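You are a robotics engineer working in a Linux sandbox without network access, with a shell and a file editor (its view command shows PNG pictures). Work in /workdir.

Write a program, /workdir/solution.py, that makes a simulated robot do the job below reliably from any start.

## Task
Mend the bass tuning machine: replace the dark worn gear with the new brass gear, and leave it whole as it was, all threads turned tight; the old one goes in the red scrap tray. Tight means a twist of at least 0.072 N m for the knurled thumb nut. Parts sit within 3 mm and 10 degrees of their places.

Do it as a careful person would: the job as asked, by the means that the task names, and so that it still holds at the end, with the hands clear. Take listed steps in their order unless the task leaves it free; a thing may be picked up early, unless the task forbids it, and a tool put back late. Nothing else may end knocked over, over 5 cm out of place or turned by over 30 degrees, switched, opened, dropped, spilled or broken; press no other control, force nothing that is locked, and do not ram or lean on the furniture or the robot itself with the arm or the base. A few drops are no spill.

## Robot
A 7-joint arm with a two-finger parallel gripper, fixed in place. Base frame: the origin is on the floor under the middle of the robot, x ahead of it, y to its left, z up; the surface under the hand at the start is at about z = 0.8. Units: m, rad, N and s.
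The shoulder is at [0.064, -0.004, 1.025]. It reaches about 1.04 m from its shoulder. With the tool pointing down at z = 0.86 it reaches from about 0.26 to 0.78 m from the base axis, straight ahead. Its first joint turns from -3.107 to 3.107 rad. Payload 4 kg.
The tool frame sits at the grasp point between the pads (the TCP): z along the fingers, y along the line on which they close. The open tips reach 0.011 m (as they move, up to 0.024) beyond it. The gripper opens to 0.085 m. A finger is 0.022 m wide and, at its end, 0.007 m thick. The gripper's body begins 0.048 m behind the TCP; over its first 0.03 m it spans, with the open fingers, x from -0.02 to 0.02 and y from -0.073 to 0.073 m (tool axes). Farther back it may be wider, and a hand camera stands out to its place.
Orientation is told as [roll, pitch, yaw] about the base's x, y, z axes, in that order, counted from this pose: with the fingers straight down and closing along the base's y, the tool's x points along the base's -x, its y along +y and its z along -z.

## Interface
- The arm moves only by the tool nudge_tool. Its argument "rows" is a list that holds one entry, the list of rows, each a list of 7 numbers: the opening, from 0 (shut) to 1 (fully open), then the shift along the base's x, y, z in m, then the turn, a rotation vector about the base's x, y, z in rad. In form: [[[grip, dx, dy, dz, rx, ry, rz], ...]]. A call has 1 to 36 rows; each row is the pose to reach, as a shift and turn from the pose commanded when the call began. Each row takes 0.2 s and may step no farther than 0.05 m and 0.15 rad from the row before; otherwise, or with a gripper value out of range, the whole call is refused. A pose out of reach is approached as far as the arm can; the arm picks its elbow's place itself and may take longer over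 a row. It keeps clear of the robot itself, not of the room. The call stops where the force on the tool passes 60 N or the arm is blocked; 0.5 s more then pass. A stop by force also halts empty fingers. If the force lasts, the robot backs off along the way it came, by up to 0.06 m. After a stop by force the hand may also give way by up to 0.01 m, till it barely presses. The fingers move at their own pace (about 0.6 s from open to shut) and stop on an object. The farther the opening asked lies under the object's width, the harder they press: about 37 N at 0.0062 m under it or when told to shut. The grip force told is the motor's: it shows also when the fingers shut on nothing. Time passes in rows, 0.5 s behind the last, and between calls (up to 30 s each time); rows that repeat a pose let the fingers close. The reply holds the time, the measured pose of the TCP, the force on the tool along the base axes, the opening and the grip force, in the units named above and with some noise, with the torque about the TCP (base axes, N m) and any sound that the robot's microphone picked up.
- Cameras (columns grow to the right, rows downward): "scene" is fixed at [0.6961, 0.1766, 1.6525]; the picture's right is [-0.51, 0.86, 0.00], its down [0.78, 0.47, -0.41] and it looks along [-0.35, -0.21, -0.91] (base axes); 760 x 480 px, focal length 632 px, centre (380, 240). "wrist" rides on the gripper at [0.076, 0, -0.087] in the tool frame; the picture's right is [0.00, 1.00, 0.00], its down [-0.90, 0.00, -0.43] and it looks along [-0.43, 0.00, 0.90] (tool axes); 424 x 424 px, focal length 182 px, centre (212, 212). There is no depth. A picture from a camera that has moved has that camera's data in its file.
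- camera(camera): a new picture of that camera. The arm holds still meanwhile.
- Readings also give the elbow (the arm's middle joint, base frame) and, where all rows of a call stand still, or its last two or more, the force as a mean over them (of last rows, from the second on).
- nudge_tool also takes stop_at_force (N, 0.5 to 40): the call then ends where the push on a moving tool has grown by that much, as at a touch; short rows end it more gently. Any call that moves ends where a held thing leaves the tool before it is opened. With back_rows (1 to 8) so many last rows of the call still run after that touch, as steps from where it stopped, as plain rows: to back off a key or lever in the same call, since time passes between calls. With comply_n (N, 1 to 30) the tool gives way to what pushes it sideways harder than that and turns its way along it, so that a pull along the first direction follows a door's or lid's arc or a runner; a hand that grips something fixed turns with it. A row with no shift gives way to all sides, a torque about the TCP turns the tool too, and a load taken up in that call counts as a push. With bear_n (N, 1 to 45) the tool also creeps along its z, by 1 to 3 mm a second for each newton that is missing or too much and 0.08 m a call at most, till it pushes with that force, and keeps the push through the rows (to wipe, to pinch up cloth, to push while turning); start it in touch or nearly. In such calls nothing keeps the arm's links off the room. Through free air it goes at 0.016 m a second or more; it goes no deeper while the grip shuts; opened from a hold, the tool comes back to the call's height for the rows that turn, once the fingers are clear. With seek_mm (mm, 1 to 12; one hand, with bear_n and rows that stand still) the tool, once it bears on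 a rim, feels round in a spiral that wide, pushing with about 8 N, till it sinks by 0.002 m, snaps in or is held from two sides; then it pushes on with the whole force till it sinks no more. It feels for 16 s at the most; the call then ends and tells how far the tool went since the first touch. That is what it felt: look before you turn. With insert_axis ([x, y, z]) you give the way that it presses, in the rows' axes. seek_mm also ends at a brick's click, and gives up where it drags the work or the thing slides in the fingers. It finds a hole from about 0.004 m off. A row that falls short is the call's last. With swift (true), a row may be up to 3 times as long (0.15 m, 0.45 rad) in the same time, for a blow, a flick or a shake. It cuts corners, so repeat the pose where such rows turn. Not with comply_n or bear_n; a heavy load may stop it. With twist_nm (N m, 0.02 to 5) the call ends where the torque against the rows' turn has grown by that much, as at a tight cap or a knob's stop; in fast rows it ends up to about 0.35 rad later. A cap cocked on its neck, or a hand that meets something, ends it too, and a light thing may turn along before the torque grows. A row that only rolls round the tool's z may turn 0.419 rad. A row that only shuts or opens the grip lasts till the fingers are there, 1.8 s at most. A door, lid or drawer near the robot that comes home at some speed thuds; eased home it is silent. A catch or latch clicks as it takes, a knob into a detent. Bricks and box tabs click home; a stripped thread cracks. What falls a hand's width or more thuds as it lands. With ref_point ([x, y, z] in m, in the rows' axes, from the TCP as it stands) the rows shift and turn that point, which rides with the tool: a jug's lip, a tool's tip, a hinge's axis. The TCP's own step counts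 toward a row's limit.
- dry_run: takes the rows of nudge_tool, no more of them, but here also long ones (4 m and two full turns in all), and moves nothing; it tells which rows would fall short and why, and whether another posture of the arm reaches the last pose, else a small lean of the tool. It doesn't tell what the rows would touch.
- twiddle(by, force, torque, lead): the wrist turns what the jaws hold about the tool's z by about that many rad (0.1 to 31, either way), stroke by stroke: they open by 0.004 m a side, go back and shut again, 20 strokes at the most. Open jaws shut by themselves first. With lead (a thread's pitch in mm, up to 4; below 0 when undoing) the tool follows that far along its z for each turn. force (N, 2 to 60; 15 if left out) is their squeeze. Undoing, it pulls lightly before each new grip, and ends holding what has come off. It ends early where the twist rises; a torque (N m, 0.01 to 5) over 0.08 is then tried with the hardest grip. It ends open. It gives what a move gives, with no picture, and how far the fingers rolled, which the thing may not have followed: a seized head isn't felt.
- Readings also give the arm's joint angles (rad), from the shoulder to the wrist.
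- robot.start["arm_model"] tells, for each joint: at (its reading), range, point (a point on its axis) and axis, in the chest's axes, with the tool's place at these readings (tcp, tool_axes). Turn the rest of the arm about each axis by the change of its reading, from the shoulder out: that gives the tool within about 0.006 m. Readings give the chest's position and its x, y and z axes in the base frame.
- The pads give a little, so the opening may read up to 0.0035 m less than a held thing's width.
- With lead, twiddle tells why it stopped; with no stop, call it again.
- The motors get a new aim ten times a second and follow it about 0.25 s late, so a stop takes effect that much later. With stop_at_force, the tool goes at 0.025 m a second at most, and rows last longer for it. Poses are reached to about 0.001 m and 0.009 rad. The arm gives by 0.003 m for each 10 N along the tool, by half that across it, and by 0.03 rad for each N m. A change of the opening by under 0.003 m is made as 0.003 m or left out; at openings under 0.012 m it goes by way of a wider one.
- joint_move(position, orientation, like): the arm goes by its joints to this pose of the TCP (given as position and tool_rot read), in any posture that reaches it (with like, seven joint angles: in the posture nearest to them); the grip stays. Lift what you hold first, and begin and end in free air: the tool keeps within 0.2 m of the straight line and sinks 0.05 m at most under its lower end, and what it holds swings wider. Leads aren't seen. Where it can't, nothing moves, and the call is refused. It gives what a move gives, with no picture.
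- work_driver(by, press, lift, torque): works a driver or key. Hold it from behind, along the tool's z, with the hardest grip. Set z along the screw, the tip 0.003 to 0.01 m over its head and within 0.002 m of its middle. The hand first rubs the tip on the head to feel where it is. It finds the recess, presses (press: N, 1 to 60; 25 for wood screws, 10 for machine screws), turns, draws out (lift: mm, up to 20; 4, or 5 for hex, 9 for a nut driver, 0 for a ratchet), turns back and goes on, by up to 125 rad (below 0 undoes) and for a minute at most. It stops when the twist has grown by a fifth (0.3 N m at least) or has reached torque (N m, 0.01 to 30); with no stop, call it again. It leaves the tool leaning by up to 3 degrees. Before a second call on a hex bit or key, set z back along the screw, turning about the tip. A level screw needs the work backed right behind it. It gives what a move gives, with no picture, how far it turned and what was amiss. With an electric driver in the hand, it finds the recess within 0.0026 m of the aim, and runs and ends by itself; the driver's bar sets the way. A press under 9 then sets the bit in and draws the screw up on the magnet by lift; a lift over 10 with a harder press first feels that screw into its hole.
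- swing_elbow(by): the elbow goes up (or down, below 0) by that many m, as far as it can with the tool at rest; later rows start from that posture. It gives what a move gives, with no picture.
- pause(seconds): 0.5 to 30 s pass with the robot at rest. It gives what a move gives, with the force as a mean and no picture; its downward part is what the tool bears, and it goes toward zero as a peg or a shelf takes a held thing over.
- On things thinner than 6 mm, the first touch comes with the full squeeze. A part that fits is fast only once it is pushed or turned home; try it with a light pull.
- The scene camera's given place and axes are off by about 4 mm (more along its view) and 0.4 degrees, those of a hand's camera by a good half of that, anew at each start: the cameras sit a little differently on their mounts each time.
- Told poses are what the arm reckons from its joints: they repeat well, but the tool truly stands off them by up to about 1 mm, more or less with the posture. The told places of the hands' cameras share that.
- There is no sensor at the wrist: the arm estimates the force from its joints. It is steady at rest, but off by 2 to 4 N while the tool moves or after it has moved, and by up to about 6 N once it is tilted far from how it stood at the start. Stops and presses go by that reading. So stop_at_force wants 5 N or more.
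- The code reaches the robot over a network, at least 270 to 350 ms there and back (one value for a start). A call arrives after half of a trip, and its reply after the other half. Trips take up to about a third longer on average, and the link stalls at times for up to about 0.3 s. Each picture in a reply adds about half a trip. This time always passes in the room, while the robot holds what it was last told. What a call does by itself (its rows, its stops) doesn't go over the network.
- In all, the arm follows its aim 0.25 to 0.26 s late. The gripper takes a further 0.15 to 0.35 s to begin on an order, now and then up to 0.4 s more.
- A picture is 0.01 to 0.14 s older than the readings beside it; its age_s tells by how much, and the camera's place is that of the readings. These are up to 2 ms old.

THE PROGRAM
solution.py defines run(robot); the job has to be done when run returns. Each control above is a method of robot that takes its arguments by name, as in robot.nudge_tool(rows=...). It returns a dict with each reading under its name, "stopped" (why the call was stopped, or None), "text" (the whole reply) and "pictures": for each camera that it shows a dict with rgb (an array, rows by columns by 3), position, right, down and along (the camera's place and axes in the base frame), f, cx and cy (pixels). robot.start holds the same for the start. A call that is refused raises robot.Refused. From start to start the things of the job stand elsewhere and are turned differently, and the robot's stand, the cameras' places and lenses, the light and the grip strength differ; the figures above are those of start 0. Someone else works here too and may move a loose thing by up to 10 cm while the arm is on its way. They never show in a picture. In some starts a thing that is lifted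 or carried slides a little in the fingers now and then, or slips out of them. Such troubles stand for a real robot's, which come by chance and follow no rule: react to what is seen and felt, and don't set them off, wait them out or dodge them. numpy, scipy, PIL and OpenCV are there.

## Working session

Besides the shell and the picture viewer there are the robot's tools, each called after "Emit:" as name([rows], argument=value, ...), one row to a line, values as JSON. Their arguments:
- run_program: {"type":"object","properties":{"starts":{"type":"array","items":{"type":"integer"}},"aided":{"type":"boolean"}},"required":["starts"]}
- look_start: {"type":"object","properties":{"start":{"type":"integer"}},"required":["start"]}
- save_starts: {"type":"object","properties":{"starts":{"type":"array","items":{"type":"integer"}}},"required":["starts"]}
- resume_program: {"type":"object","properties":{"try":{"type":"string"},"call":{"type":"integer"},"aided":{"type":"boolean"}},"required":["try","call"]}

Start 0 reads:
time: 0.0
position: [0.4579, -0.0452, 1.0931]
tool_rot: [0.0, 0.0, 0.0]
wrist_force: [0.0, 0.0, 0.0]
moment: [0.0, 0.0, 0.0]
gripper_width: 0.0851
grasp_force: 0.1
joint angles: [0.838, 0.578, 1.648, 1.499, -0.579, 1.672, -2.384]
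elbow: [0.2262, 0.166, 1.374]
chest position: [-0.0001, 0.0, 1.0251]
chest axes: [[1.0, -0.0002, 0.0], [0.0002, 1.0, 0.0], [0.0, 0.0, 1.0]]
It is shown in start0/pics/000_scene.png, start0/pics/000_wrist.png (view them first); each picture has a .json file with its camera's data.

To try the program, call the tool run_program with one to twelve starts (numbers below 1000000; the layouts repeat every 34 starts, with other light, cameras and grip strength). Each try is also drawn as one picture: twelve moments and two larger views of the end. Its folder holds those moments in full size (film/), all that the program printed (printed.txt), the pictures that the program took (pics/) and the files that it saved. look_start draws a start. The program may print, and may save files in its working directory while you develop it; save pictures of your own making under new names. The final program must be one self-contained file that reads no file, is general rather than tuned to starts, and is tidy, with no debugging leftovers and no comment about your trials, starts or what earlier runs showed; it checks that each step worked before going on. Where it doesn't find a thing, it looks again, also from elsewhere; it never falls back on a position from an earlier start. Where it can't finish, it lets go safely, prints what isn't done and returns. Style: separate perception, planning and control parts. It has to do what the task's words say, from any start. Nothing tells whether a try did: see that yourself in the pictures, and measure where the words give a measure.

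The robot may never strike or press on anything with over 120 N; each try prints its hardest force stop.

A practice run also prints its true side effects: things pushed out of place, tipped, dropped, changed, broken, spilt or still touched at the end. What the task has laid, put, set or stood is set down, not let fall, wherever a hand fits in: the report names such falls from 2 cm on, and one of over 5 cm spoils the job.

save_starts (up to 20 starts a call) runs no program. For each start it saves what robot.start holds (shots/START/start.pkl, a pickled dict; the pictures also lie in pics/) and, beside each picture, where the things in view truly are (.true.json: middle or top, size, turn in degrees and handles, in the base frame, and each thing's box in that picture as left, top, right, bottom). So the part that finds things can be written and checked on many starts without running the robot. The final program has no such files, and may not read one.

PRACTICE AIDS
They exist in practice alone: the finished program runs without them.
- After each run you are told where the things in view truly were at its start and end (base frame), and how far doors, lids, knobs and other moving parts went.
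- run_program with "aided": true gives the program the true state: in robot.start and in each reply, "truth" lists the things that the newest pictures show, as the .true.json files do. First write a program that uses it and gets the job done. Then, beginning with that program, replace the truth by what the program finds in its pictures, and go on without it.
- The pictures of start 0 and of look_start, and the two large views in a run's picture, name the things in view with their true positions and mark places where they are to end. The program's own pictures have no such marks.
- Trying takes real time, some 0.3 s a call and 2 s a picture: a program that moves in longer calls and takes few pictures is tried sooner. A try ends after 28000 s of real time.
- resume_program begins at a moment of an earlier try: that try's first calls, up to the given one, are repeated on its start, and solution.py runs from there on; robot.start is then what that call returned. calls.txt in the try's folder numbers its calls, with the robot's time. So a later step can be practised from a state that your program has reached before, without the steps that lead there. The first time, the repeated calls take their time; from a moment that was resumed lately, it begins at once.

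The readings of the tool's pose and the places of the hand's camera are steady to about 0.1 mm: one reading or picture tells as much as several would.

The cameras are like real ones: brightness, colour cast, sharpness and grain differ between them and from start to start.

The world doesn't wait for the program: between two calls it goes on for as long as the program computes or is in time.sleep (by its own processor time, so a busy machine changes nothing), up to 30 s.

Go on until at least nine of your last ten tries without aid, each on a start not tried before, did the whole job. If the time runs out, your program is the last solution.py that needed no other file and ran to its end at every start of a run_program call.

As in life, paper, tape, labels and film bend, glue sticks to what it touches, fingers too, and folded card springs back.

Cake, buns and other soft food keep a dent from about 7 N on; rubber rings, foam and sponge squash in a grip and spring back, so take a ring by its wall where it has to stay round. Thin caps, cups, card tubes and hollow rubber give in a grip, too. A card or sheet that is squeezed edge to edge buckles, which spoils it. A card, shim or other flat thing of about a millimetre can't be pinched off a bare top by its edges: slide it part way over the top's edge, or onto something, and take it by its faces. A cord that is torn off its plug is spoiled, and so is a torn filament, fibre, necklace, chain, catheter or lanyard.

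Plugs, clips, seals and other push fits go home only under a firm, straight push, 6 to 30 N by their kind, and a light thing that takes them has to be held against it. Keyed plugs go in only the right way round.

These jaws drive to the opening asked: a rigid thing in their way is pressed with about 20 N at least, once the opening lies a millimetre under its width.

```bash
cd /workdir; ls -laR . | head -50; cat start0/pics/*.json; nproc; free -g; python3 -V
```

```text
.:
total 16
drwxr-xr-x  4 agent agent 4096 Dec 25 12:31 .
drwxr-xr-x 22 root  root  4096 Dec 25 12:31 ..
drwxr-xr-x  2 agent agent 4096 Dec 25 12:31 pics
drwxr-xr-x  3 agent agent 4096 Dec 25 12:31 start0

./pics:
total 8
drwxr-xr-x 2 agent agent 4096 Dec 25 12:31 .
drwxr-xr-x 4 agent agent 4096 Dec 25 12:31 ..

./start0:
total 12
drwxr-xr-x 3 agent agent 4096 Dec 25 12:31 .
drwxr-xr-x 4 agent agent 4096 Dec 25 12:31 ..
drwxr-xr-x 2 agent agent 4096 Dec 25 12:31 pics

./start0/pics:
total 780
drwxr-xr-x 2 agent agent   4096 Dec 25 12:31 .
drwxr-xr-x 3 agent agent   4096 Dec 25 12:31 ..
-rw-r--r-- 1 agent agent    196 Jan  1  1970 000_scene.json
-rw-r--r-- 1 agent agent 547585 Jan  1  1970 000_scene.png
-rw-r--r-- 1 agent agent    197 Jan  1  1970 000_wrist.json
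-rw-r--r-- 1 agent agent 230123 Jan  1  1970 000_wrist.png
{"position": [0.6961, 0.1766, 1.6525], "right": [-0.5119, 0.859, 0.0], "down": [0.7848, 0.4677, -0.4066], "along": [-0.3493, -0.2082, -0.9136], "f": 632.0, "cx": 380.0, "cy": 240.0, "age_s": 0.03}{"position": [0.3817, -0.0447, 1.1803], "right": [0.0014, 1.0, -0.0007], "down": [0.9027, -0.001, 0.4301], "along": [0.4301, -0.0012, -0.9027], "f": 182.3, "cx": 212.0, "cy": 212.0, "age_s": 0.022}2
               total        used        free      shared  buff/cache   available
Mem:               3           0           3           0           0           3
Swap:              0           0           0
Python 3.13.15
```

View /workdir/start0/pics/000_scene.png

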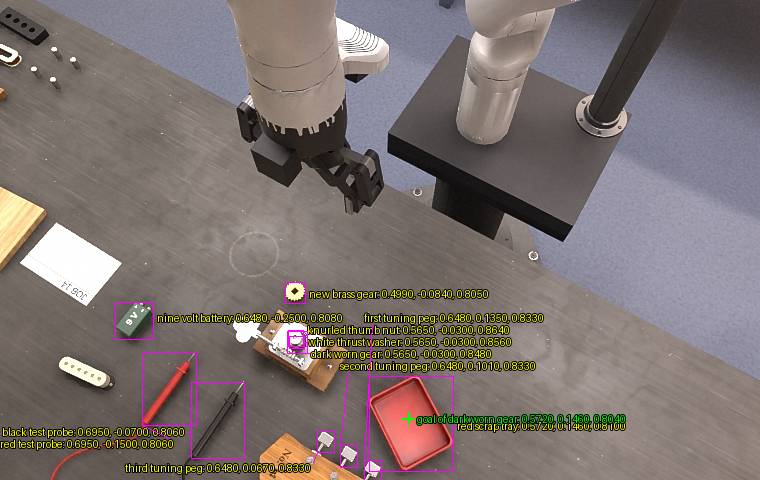

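View /workdir/start0/pics/000_wrist.png

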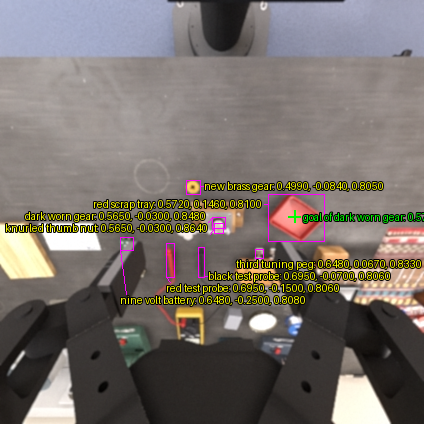

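Emit:
save_starts(starts=[0,1,2,3,4,5,6,7,8,9,10,11,12,13,14,15,16,17,18,19])

```text
shots/0: start.pkl, pics/000_scene.true.json, pics/000_wrist.true.json
shots/1: start.pkl, pics/000_scene.true.json, pics/000_wrist.true.json
shots/2: start.pkl, pics/000_scene.true.json, pics/000_wrist.true.json
shots/3: start.pkl, pics/000_scene.true.json, pics/000_wrist.true.json
shots/4: start.pkl, pics/000_scene.true.json, pics/000_wrist.true.json
shots/5: start.pkl, pics/000_scene.true.json, pics/000_wrist.true.json
shots/6: start.pkl, pics/000_scene.true.json, pics/000_wrist.true.json
shots/7: start.pkl, pics/000_scene.true.json, pics/000_wrist.true.json
shots/8: start.pkl, pics/000_scene.true.json, pics/000_wrist.true.json
shots/9: start.pkl, pics/000_scene.true.json, pics/000_wrist.true.json
shots/10: start.pkl, pics/000_scene.true.json, pics/000_wrist.true.json
shots/11: start.pkl, pics/000_scene.true.json, pics/000_wrist.true.json
shots/12: start.pkl, pics/000_scene.true.json, pics/000_wrist.true.json
shots/13: start.pkl, pics/000_scene.true.json, pics/000_wrist.true.json
shots/14: start.pkl, pics/000_scene.true.json, pics/000_wrist.true.json
shots/15: start.pkl, pics/000_scene.true.json, pics/000_wrist.true.json
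shots/16: start.pkl, pics/000_scene.true.json, pics/000_wrist.true.json
shots/17: start.pkl, pics/000_scene.true.json, pics/000_wrist.true.json
shots/18: start.pkl, pics/000_scene.true.json, pics/000_wrist.true.json
shots/19: start.pkl, pics/000_scene.true.json, pics/000_wrist.true.json
```

```bash
cd /workdir; ls -R shots/0; cat shots/0/pics/000_scene.true.json; echo; python3 -c "
import pickle
s=pickle.load(open('shots/0/start.pkl','rb'))
for k,v in s.items():
    if k=='pictures':
        for c,p in v.items():
            print(c,{a:(b if a!='rgb' else b.shape) for a,b in p.items()})
    else: print(k,':',v)
"; pip list 2>/dev/null
```

```text
shots/0:
pics
start.pkl

shots/0/pics:
000_scene.json
000_scene.png
000_scene.true.json
000_wrist.json
000_wrist.png
000_wrist.true.json
{"time_s": 0.0, "things": [{"name": "new brass gear", "centre": [0.499, -0.084, 0.805], "size": [0.028, 0.028, 0.009], "yaw": 79.0, "tilt": 0, "foot_top_z": [0.8, 0.809], "box": [285, 282, 305, 303]}, {"name": "white thrust washer", "centre": [0.565, -0.03, 0.856], "size": [0.019, 0.019, 0.006], "yaw": -90.0, "tilt": 0, "foot_top_z": [0.853, 0.859], "box": [289, 336, 304, 348]}, {"name": "knurled thumb nut", "centre": [0.565, -0.03, 0.864], "size": [0.018, 0.018, 0.011], "yaw": -90.0, "tilt": 0, "foot_top_z": [0.859, 0.87], "box": [288, 330, 303, 346]}, {"name": "dark worn gear", "centre": [0.565, -0.03, 0.848], "size": [0.028, 0.028, 0.009], "yaw": -90.0, "tilt": 0, "foot_top_z": [0.844, 0.853], "box": [287, 331, 307, 353]}, {"name": "scrap", "top": [0.572, 0.146, 0.804], "size": [0.094, 0.069], "yaw": -122.0}, {"name": "third tuning peg", "centre": [0.648, 0.067, 0.833], "moves": "turns", "axis": [-1.0, 0.0, 0.0], "pivot": [0.66, 0.067, 0.833], "now": -0.0, "shut_open": [0.0, 360.0], "box":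 [317, 431, 334, 452]}, {"name": "second tuning peg", "centre": [0.648, 0.101, 0.833], "moves": "turns", "axis": [-1.0, 0.0, 0.0], "pivot": [0.66, 0.101, 0.833], "now": -0.0, "shut_open": [0.0, 360.0], "box": [340, 445, 357, 467]}, {"name": "red scrap tray", "centre": [0.572, 0.146, 0.81], "size": [0.1, 0.075, 0.02], "yaw": -122.0, "tilt": 0, "foot_top_z": [0.8, 0.82], "box": [369, 376, 453, 471]}, {"name": "first tuning peg", "centre": [0.648, 0.135, 0.833], "moves": "turns", "axis": [-1.0, 0.0, 0.0], "pivot": [0.66, 0.135, 0.833], "now": -0.0, "shut_open": [0.0, 360.0], "box": [364, 460, 381, 480]}, {"name": "black test probe", "centre": [0.695, -0.07, 0.806], "size": [0.014, 0.014, 0.11], "yaw": -90.0, "tilt": 91, "foot_top_z": [0.798, 0.815], "box": [191, 382, 244, 458]}, {"name": "red test probe", "centre": [0.695, -0.15, 0.806], "size": [0.014, 0.014, 0.11], "yaw": -90.0, "tilt": 91, "foot_top_z": [0.798, 0.815], "box": [142, 352, 196, 425]}, {"name": "nine volt battery", "centre": [0.648, -0.25, 0.808], "size": [0.048, 0.026, 0.017], "yaw": 180.0, "tilt": 0, "foot_top_z": [0.8, 0.817], "box": [115, 302, 153, 339]}]}
stopped : None
text : time: 0.0
position: [0.4579, -0.0452, 1.0931]
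tool_rot: [0.0, 0.0, 0.0]
wrist_force: [0.0, 0.0, 0.0]
moment: [0.0, 0.0, 0.0]
gripper_width: 0.0851
grasp_force: 0.1
joint angles: [0.838, 0.578, 1.648, 1.499, -0.579, 1.672, -2.384]
elbow: [0.2262, 0.166, 1.374]
chest position: [-0.0001, 0.0, 1.0251]
chest axes: [[1.0, -0.0002, 0.0], [0.0002, 1.0, 0.0], [0.0, 0.0, 1.0]]
time : 0.0
position : [0.4579, -0.0452, 1.0931]
tool_rot : [0.0, 0.0, 0.0]
wrist_force : [0.0, 0.0, 0.0]
moment : [0.0, 0.0, 0.0]
gripper_width : 0.0851
grasp_force : 0.1
joint angles : [0.838, 0.578, 1.648, 1.499, -0.579, 1.672, -2.384]
elbow : [0.2262, 0.166, 1.374]
chest position : [-0.0001, 0.0, 1.0251]
chest axes : [[1.0, -0.0002, 0.0], [0.0002, 1.0, 0.0], [0.0, 0.0, 1.0]]
scene {'position': array([0.6961, 0.1766, 1.6525]), 'right': array([-0.5119,  0.859 ,  0.    ]), 'down': array([ 0.7848,  0.4677, -0.4066]), 'along': array([-0.3493, -0.2082, -0.9136]), 'f': 632.0, 'cx': 380.0, 'cy': 240.0, 'age_s': 0.03, 'rgb': (480, 760, 3)}
wrist {'position': array([ 0.3817, -0.0447,  1.1803]), 'right': array([ 1.4e-03,  1.0e+00, -7.0e-04]), 'down': array([ 0.9027, -0.001 ,  0.4301]), 'along': array([ 0.4301, -0.0012, -0.9027]), 'f': 182.3, 'cx': 212.0, 'cy': 212.0, 'age_s': 0.022, 'rgb': (424, 424, 3)}
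arm_model : {'at': [0.83741, 0.57718, 1.64742, 1.49871, -0.57893, 1.67237, -2.38342], 'range': [[-3.05433, 3.05433], [-2.19911, 2.19911], [-3.05433, 3.05433], [0.03491, 2.53073], [-3.05433, 3.05433], [-2.04204, 2.04204], [-3.05433, 3.05433]], 'point': [[0.06, 0.0, -0.1284], [0.064, -0.0036, 0.0], [0.1456, 0.0774, 0.1763], [0.2263, 0.1663, 0.3491], [0.3808, 0.0274, 0.3669], [0.4575, -0.0449, 0.3777], [0.4577, -0.0448, 0.2103]], 'axis': [[0.0, 0.0, 1.0], [-0.7429, 0.6694, 0.0], [-0.3653, -0.4054, -0.838], [0.6161, 0.5696, -0.5441], [-0.7223, 0.684, -0.102], [0.6875, 0.7261, 0.0002], [-0.0006, 0.0003, 1.0]], 'slides': [False, False, False, False, False, False, False], 'tcp': [0.4578, -0.0449, 0.0682], 'tool_axes': [[-1.0, 0.0, -0.0006], [0.0, 1.0, -0.0003], [0.0006, -0.0003, -1.0]]}
```

Emit:
save_starts(starts=[20,21,22,23,24,25,26,27,28,29,30,31,32,33])

```text
shots/20: start.pkl, pics/000_scene.true.json, pics/000_wrist.true.json
shots/21: start.pkl, pics/000_scene.true.json, pics/000_wrist.true.json
shots/22: start.pkl, pics/000_scene.true.json, pics/000_wrist.true.json
shots/23: start.pkl, pics/000_scene.true.json, pics/000_wrist.true.json
shots/24: start.pkl, pics/000_scene.true.json, pics/000_wrist.true.json
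shots/25: start.pkl, pics/000_scene.true.json, pics/000_wrist.true.json
shots/26: start.pkl, pics/000_scene.true.json, pics/000_wrist.true.json
shots/27: start.pkl, pics/000_scene.true.json, pics/000_wrist.true.json
shots/28: start.pkl, pics/000_scene.true.json, pics/000_wrist.true.json
shots/29: start.pkl, pics/000_scene.true.json, pics/000_wrist.true.json
shots/30: start.pkl, pics/000_scene.true.json, pics/000_wrist.true.json
shots/31: start.pkl, pics/000_scene.true.json, pics/000_wrist.true.json
shots/32: start.pkl, pics/000_scene.true.json, pics/000_wrist.true.json
shots/33: start.pkl, pics/000_scene.true.json, pics/000_wrist.true.json
```

```bash
cd /workdir; python3 -c "
import json,pickle,numpy as np
for i in range(34):
    s=pickle.load(open(f'shots/{i}/start.pkl','rb'))
    T={}
    for c in ['wrist','scene']:
        for t in json.load(open(f'shots/{i}/pics/000_{c}.true.json'))['things']: T[t['name']]=t
    def f(n):
        t=T.get(n)
        return 'None' if t is None else f\"{t['centre']} {t['yaw']}\"
    print(i,'tcp',s['position'],s['tool_rot'],'| new',f('new brass gear'),'| old',f('dark worn gear'),'| tray',f('red scrap tray'), s['pictures']['scene']['position'], s['pictures']['wrist']['f'])
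    if i<34: print('    ',[ (n,T[n].get('size')) for n in T if n in ('new brass gear','dark worn gear','white thrust washer','knurled thumb nut')], len(T))
"
```

```text
0 tcp [0.4579, -0.0452, 1.0931] [0.0, 0.0, 0.0] | new [0.499, -0.084, 0.805] 79.0 | old [0.565, -0.03, 0.848] -90.0 | tray [0.572, 0.146, 0.81] -122.0 [0.6961 0.1766 1.6525] 182.3
     [('new brass gear', [0.028, 0.028, 0.009]), ('white thrust washer', [0.019, 0.019, 0.006]), ('knurled thumb nut', [0.018, 0.018, 0.011]), ('dark worn gear', [0.028, 0.028, 0.009])] 12
1 tcp [0.4565, 0.0603, 1.1192] [0.002, -0.002, -0.002] | new [0.611, -0.179, 0.805] -172.0 | old [0.615, -0.08, 0.848] -90.0 | tray [0.478, -0.061, 0.81] 78.0 [ 0.3721 -0.2525  1.7059] 182.3
     [('new brass gear', [0.028, 0.028, 0.009]), ('white thrust washer', [0.019, 0.019, 0.006]), ('knurled thumb nut', [0.018, 0.018, 0.011]), ('dark worn gear', [0.028, 0.028, 0.009])] 12
2 tcp [0.1583, -0.3411, 1.1441] [-0.002, 0.002, 0.003] | new [0.312, -0.448, 0.805] -62.0 | old [0.378, -0.491, 0.848] -135.0 | tray None [ 0.4291 -0.5163  1.73  ] 182.3
     [('new brass gear', [0.028, 0.028, 0.009]), ('knurled thumb nut', [0.018, 0.018, 0.011]), ('dark worn gear', [0.028, 0.028, 0.009])] 4
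3 tcp [0.3506, -0.1369, 1.155] [0.0, 0.0, 0.0] | new [0.464, -0.24, 0.805] -51.0 | old [0.565, -0.08, 0.848] -90.0 | tray None [0.4643 0.2955 1.7268] 182.3
     [('new brass gear', [0.028, 0.028, 0.009]), ('knurled thumb nut', [0.018, 0.018, 0.011]), ('dark worn gear', [0.028, 0.028, 0.009])] 4
4 tcp [0.4059, -0.2164, 1.1129] [0.0, 0.0, 0.0] | new [0.665, -0.245, 0.805] 84.0 | old [0.715, 0.02, 0.848] -90.0 | tray None [ 0.3226 -0.089   1.7141] 182.3
     [('new brass gear', [0.028, 0.028, 0.009]), ('white thrust washer', [0.019, 0.019, 0.006]), ('knurled thumb nut', [0.018, 0.018, 0.011]), ('dark worn gear', [0.028, 0.028, 0.009])] 5
5 tcp [0.4255, 0.1135, 1.1205] [0.0, 0.0, 0.0] | new [0.622, -0.285, 0.805] 32.0 | old [0.715, -0.13, 0.848] -90.0 | tray [0.708, 0.068, 0.81] -108.0 [ 0.3732 -0.2228  1.7067] 182.3
     [('new brass gear', [0.028, 0.028, 0.009]), ('knurled thumb nut', [0.018, 0.018, 0.011]), ('dark worn gear', [0.028, 0.028, 0.009])] 5
6 tcp [0.4817, -0.1158, 1.0686] [0.0, 0.0, 0.0] | new [0.739, -0.255, 0.805] -97.0 | old [0.665, -0.08, 0.848] -90.0 | tray [0.669, 0.192, 0.81] -99.0 [0.63   0.1571 1.7816] 182.3
     [('new brass gear', [0.028, 0.028, 0.009]), ('knurled thumb nut', [0.018, 0.018, 0.011]), ('dark worn gear', [0.028, 0.028, 0.009])] 11
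7 tcp [0.4728, 0.2679, 1.0861] [0.002, 0.0, -0.002] | new [0.533, -0.15, 0.805] -61.0 | old [0.665, -0.13, 0.848] -90.0 | tray [0.706, 0.049, 0.81] -96.0 [0.2407 0.1215 1.7173] 182.3
     [('new brass gear', [0.028, 0.028, 0.009]), ('white thrust washer', [0.019, 0.019, 0.006]), ('knurled thumb nut', [0.018, 0.018, 0.011]), ('dark worn gear', [0.028, 0.028, 0.009])] 8
8 tcp [0.2628, -0.2691, 1.1431] [0.0, 0.0, -0.001] | new [0.555, -0.119, 0.805] -30.0 | old [0.665, -0.08, 0.848] -90.0 | tray None [ 0.3178 -0.0971  1.7953] 182.3
     [('new brass gear', [0.028, 0.028, 0.009]), ('knurled thumb nut', [0.018, 0.018, 0.011]), ('dark worn gear', [0.028, 0.028, 0.009])] 4
9 tcp [0.44, -0.1844, 1.0828] [-0.002, -0.002, 0.0] | new [0.636, -0.105, 0.805] -130.0 | old [0.665, 0.02, 0.848] -90.0 | tray None [0.3812 0.1167 1.699 ] 182.3
     [('new brass gear', [0.028, 0.028, 0.009]), ('white thrust washer', [0.019, 0.019, 0.006]), ('knurled thumb nut', [0.018, 0.018, 0.011]), ('dark worn gear', [0.028, 0.028, 0.009])] 7
10 tcp [0.3674, 0.0809, 1.1353] [0.0, 0.0, 0.0] | new [0.801, -0.297, 0.805] -9.0 | old [0.715, -0.13, 0.848] -90.0 | tray None [ 0.3019 -0.2357  1.7401] 182.3
     [('new brass gear', [0.028, 0.028, 0.009]), ('white thrust washer', [0.019, 0.019, 0.006]), ('knurled thumb nut', [0.018, 0.018, 0.011]), ('dark worn gear', [0.028, 0.028, 0.009])] 5
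11 tcp [0.2277, 0.4055, 1.0883] [0.0, 0.0, 0.0] | new [0.646, 0.3, 0.805] 114.0 | old [0.562, 0.379, 0.848] -45.0 | tray [0.436, 0.506, 0.81] -30.0 [0.5449 0.4099 1.7278] 182.3
     [('new brass gear', [0.028, 0.028, 0.009]), ('knurled thumb nut', [0.018, 0.018, 0.011]), ('dark worn gear', [0.028, 0.028, 0.009])] 9
12 tcp [0.4162, -0.1948, 1.1066] [0.0, 0.0, 0.002] | new [0.505, -0.035, 0.805] -133.0 | old [0.615, 0.02, 0.848] -90.0 | tray None [ 0.4092 -0.0877  1.7611] 182.3
     [('new brass gear', [0.028, 0.028, 0.009]), ('knurled thumb nut', [0.018, 0.018, 0.011]), ('dark worn gear', [0.028, 0.028, 0.009])] 6
13 tcp [0.3657, 0.0894, 1.134] [0.002, 0.0, -0.002] | new [0.568, 0.02, 0.805] 0.0 | old [0.665, 0.02, 0.848] -90.0 | tray None [ 0.5962 -0.1431  1.6827] 182.3
     [('new brass gear', [0.028, 0.028, 0.009]), ('knurled thumb nut', [0.018, 0.018, 0.011]), ('dark worn gear', [0.028, 0.028, 0.009])] 4
14 tcp [0.4888, 0.2382, 1.0727] [-0.002, 0.0, -0.002] | new [0.501, 0.065, 0.805] 170.0 | old [0.615, 0.07, 0.848] -90.0 | tray [0.695, 0.194, 0.81] -82.0 [0.5391 0.2056 1.7439] 182.3
     [('new brass gear', [0.028, 0.028, 0.009]), ('white thrust washer', [0.019, 0.019, 0.006]), ('knurled thumb nut', [0.018, 0.018, 0.011]), ('dark worn gear', [0.028, 0.028, 0.009])] 14
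15 tcp [0.5278, 0.1299, 1.099] [0.0, 0.0, 0.0] | new [0.63, -0.267, 0.805] 136.0 | old [0.715, -0.18, 0.848] -90.0 | tray [0.706, 0.001, 0.81] -59.0 [ 0.4584 -0.0987  1.7223] 182.3
     [('new brass gear', [0.028, 0.028, 0.009]), ('white thrust washer', [0.019, 0.019, 0.006]), ('knurled thumb nut', [0.018, 0.018, 0.011]), ('dark worn gear', [0.028, 0.028, 0.009])] 10
16 tcp [0.4062, -0.1538, 1.1539] [0.0, 0.0, 0.0] | new [0.454, -0.352, 0.805] 137.0 | old [0.565, -0.13, 0.848] -90.0 | tray [0.582, 0.052, 0.81] -105.0 [ 0.4761 -0.1161  1.7644] 182.3
     [('new brass gear', [0.028, 0.028, 0.009]), ('knurled thumb nut', [0.018, 0.018, 0.011]), ('dark worn gear', [0.028, 0.028, 0.009])] 8
17 tcp [0.4015, -0.2227, 1.1557] [0.0, 0.002, -0.002] | new [0.522, -0.298, 0.805] -7.0 | old [0.615, -0.08, 0.848] -90.0 | tray None [0.5275 0.0995 1.7247] 182.3
     [('new brass gear', [0.028, 0.028, 0.009]), ('knurled thumb nut', [0.018, 0.018, 0.011]), ('dark worn gear', [0.028, 0.028, 0.009])] 4
18 tcp [0.4318, -0.2002, 1.1097] [-0.002, -0.002, 0.0] | new [0.452, -0.262, 0.805] -180.0 | old [0.615, -0.08, 0.848] -90.0 | tray None [ 0.6335 -0.0689  1.7669] 182.3
     [('new brass gear', [0.028, 0.028, 0.009]), ('knurled thumb nut', [0.018, 0.018, 0.011]), ('dark worn gear', [0.028, 0.028, 0.009])] 8
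19 tcp [0.3005, 0.3479, 1.0858] [0.0, 0.0, 0.0] | new [0.628, 0.012, 0.805] -177.0 | old [0.715, 0.02, 0.848] -90.0 | tray None [0.6236 0.3612 1.7366] 182.3
     [('new brass gear', [0.028, 0.028, 0.009]), ('white thrust washer', [0.019, 0.019, 0.006]), ('knurled thumb nut', [0.018, 0.018, 0.011]), ('dark worn gear', [0.028, 0.028, 0.009])] 5
20 tcp [0.3856, -0.2507, 1.1074] [-0.002, 0.002, 0.0] | new [0.538, -0.124, 0.805] 10.0 | old [0.665, -0.03, 0.848] -90.0 | tray None [0.5954 0.0042 1.7941] 182.3
     [('new brass gear', [0.028, 0.028, 0.009]), ('knurled thumb nut', [0.018, 0.018, 0.011]), ('dark worn gear', [0.028, 0.028, 0.009])] 4
21 tcp [0.4455, -0.1137, 1.1036] [0.0, -0.002, 0.0] | new [0.432, -0.06, 0.805] -72.0 | old [0.565, -0.03, 0.848] -90.0 | tray [0.61, 0.114, 0.81] -99.0 [0.2217 0.1272 1.7134] 182.3
     [('new brass gear', [0.028, 0.028, 0.009]), ('white thrust washer', [0.019, 0.019, 0.006]), ('knurled thumb nut', [0.018, 0.018, 0.011]), ('dark worn gear', [0.028, 0.028, 0.009])] 15
22 tcp [0.5242, 0.1434, 1.0795] [0.0, 0.0, 0.0] | new [0.604, -0.167, 0.805] -149.0 | old [0.715, -0.13, 0.848] -90.0 | tray [0.706, 0.114, 0.81] -80.0 [ 0.4886 -0.1504  1.7324] 182.3
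     [('new brass gear', [0.028, 0.028, 0.009]), ('white thrust washer', [0.019, 0.019, 0.006]), ('knurled thumb nut', [0.018, 0.018, 0.011]), ('dark worn gear', [0.028, 0.028, 0.009])] 10
23 tcp [0.432, -0.3311, 1.0671] [-0.003, 0.0, 0.005] | new [0.447, -0.116, 0.805] 56.0 | old [0.565, -0.08, 0.848] -90.0 | tray None [0.3497 0.0036 1.7539] 182.3
     [('new brass gear', [0.028, 0.028, 0.009]), ('white thrust washer', [0.019, 0.019, 0.006]), ('knurled thumb nut', [0.018, 0.018, 0.011]), ('dark worn gear', [0.028, 0.028, 0.009])] 11
24 tcp [0.4204, -0.3443, 1.0649] [-0.002, 0.0, 0.0] | new [0.466, -0.092, 0.805] 56.0 | old [0.565, -0.08, 0.848] -90.0 | tray None [ 0.521  -0.3111  1.7289] 182.3
     [('new brass gear', [0.028, 0.028, 0.009]), ('white thrust washer', [0.019, 0.019, 0.006]), ('knurled thumb nut', [0.018, 0.018, 0.011]), ('dark worn gear', [0.028, 0.028, 0.009])] 11
25 tcp [0.3632, 0.0985, 1.1444] [0.0, 0.0, 0.002] | new [0.652, -0.192, 0.805] 82.0 | old [0.615, -0.03, 0.848] -90.0 | tray None [ 0.6473 -0.0594  1.7227] 182.3
     [('new brass gear', [0.028, 0.028, 0.009]), ('knurled thumb nut', [0.018, 0.018, 0.011]), ('dark worn gear', [0.028, 0.028, 0.009])] 4
26 tcp [0.0625, 0.4317, 1.1079] [0.0, 0.0, 0.003] | new [0.357, 0.49, 0.805] -131.0 | old [0.18, 0.565, 0.848] 0.0 | tray [0.033, 0.647, 0.81] 20.0 [0.2841 0.7061 1.6972] 182.3
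     [('new brass gear', [0.028, 0.028, 0.009]), ('white thrust washer', [0.019, 0.019, 0.006]), ('knurled thumb nut', [0.018, 0.018, 0.011]), ('dark worn gear', [0.028, 0.028, 0.009])] 15
27 tcp [0.3658, -0.2789, 1.1672] [0.0, 0.0, 0.0] | new [0.602, -0.083, 0.805] -114.0 | old [0.715, -0.08, 0.848] -90.0 | tray None [ 0.3246 -0.2583  1.7243] 182.3
     [('new brass gear', [0.028, 0.028, 0.009]), ('white thrust washer', [0.019, 0.019, 0.006]), ('knurled thumb nut', [0.018, 0.018, 0.011]), ('dark worn gear', [0.028, 0.028, 0.009])] 5
28 tcp [0.3752, -0.2653, 1.1571] [0.002, 0.0, 0.0] | new [0.614, -0.23, 0.805] 179.0 | old [0.615, -0.08, 0.848] -90.0 | tray None [ 0.6471 -0.0093  1.723 ] 182.3
     [('new brass gear', [0.028, 0.028, 0.009]), ('knurled thumb nut', [0.018, 0.018, 0.011]), ('dark worn gear', [0.028, 0.028, 0.009])] 4
29 tcp [0.3328, -0.3177, 1.1061] [0.0, -0.002, -0.004] | new [0.604, -0.204, 0.805] -38.0 | old [0.615, -0.03, 0.848] -90.0 | tray None [0.2619 0.1977 1.7626] 182.3
     [('new brass gear', [0.028, 0.028, 0.009]), ('white thrust washer', [0.019, 0.019, 0.006]), ('knurled thumb nut', [0.018, 0.018, 0.011]), ('dark worn gear', [0.028, 0.028, 0.009])] 5
30 tcp [0.405, 0.2234, 1.1009] [0.0, -0.002, -0.002] | new [0.642, -0.36, 0.805] 156.0 | old [0.665, -0.13, 0.848] -90.0 | tray None [0.4295 0.2167 1.7751] 182.3
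     [('new brass gear', [0.028, 0.028, 0.009]), ('white thrust washer', [0.019, 0.019, 0.006]), ('knurled thumb nut', [0.018, 0.018, 0.011]), ('dark worn gear', [0.028, 0.028, 0.009])] 5
31 tcp [0.2178, -0.4046, 1.0717] [0.002, 0.0, -0.002] | new [0.469, -0.403, 0.805] -171.0 | old [0.615, -0.18, 0.848] -90.0 | tray None [ 0.6629 -0.4497  1.7249] 182.3
     [('new brass gear', [0.028, 0.028, 0.009]), ('white thrust washer', [0.019, 0.019, 0.006]), ('knurled thumb nut', [0.018, 0.018, 0.011]), ('dark worn gear', [0.028, 0.028, 0.009])] 5
32 tcp [0.4291, 0.1892, 1.1081] [0.0, 0.0, 0.0] | new [0.659, -0.237, 0.805] 175.0 | old [0.665, -0.13, 0.848] -90.0 | tray [0.701, 0.018, 0.81] -93.0 [0.4959 0.2032 1.7045] 182.3
     [('new brass gear', [0.028, 0.028, 0.009]), ('white thrust washer', [0.019, 0.019, 0.006]), ('knurled thumb nut', [0.018, 0.018, 0.011]), ('dark worn gear', [0.028, 0.028, 0.009])] 7
33 tcp [0.4274, -0.1698, 1.0908] [-0.002, 0.0, -0.002] | new [0.498, -0.288, 0.805] 149.0 | old [0.665, -0.13, 0.848] -90.0 | tray None [0.4651 0.0858 1.7775] 182.3
     [('new brass gear', [0.028, 0.028, 0.009]), ('knurled thumb nut', [0.018, 0.018, 0.011]), ('dark worn gear', [0.028, 0.028, 0.009])] 6
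```

```bash
cd /workdir; mkdir -p dev view; python3 -c "
import cv2,numpy as np
for k,(a,b) in enumerate([(0,9),(9,18),(18,27),(25,34)]):
    ims=[cv2.resize(cv2.imread(f'shots/{i}/pics/000_scene.png'),(640,404),interpolation=cv2.INTER_AREA) for i in range(a,b)]
    for i,im in zip(range(a,b),ims): cv2.putText(im,str(i),(5,25),0,0.9,(0,255,255),2)
    cv2.imwrite(f'view/scene{k}.png',np.vstack([np.hstack(ims[r*3:r*3+3]) for r in range(3)]))
im=cv2.imread('shots/0/pics/000_scene.png')
cv2.imwrite('view/z.png',cv2.resize(im[270:400,220:370],None,fx=7,fy=7,interpolation=cv2.INTER_CUBIC))
"
```

```text
(no output)
```

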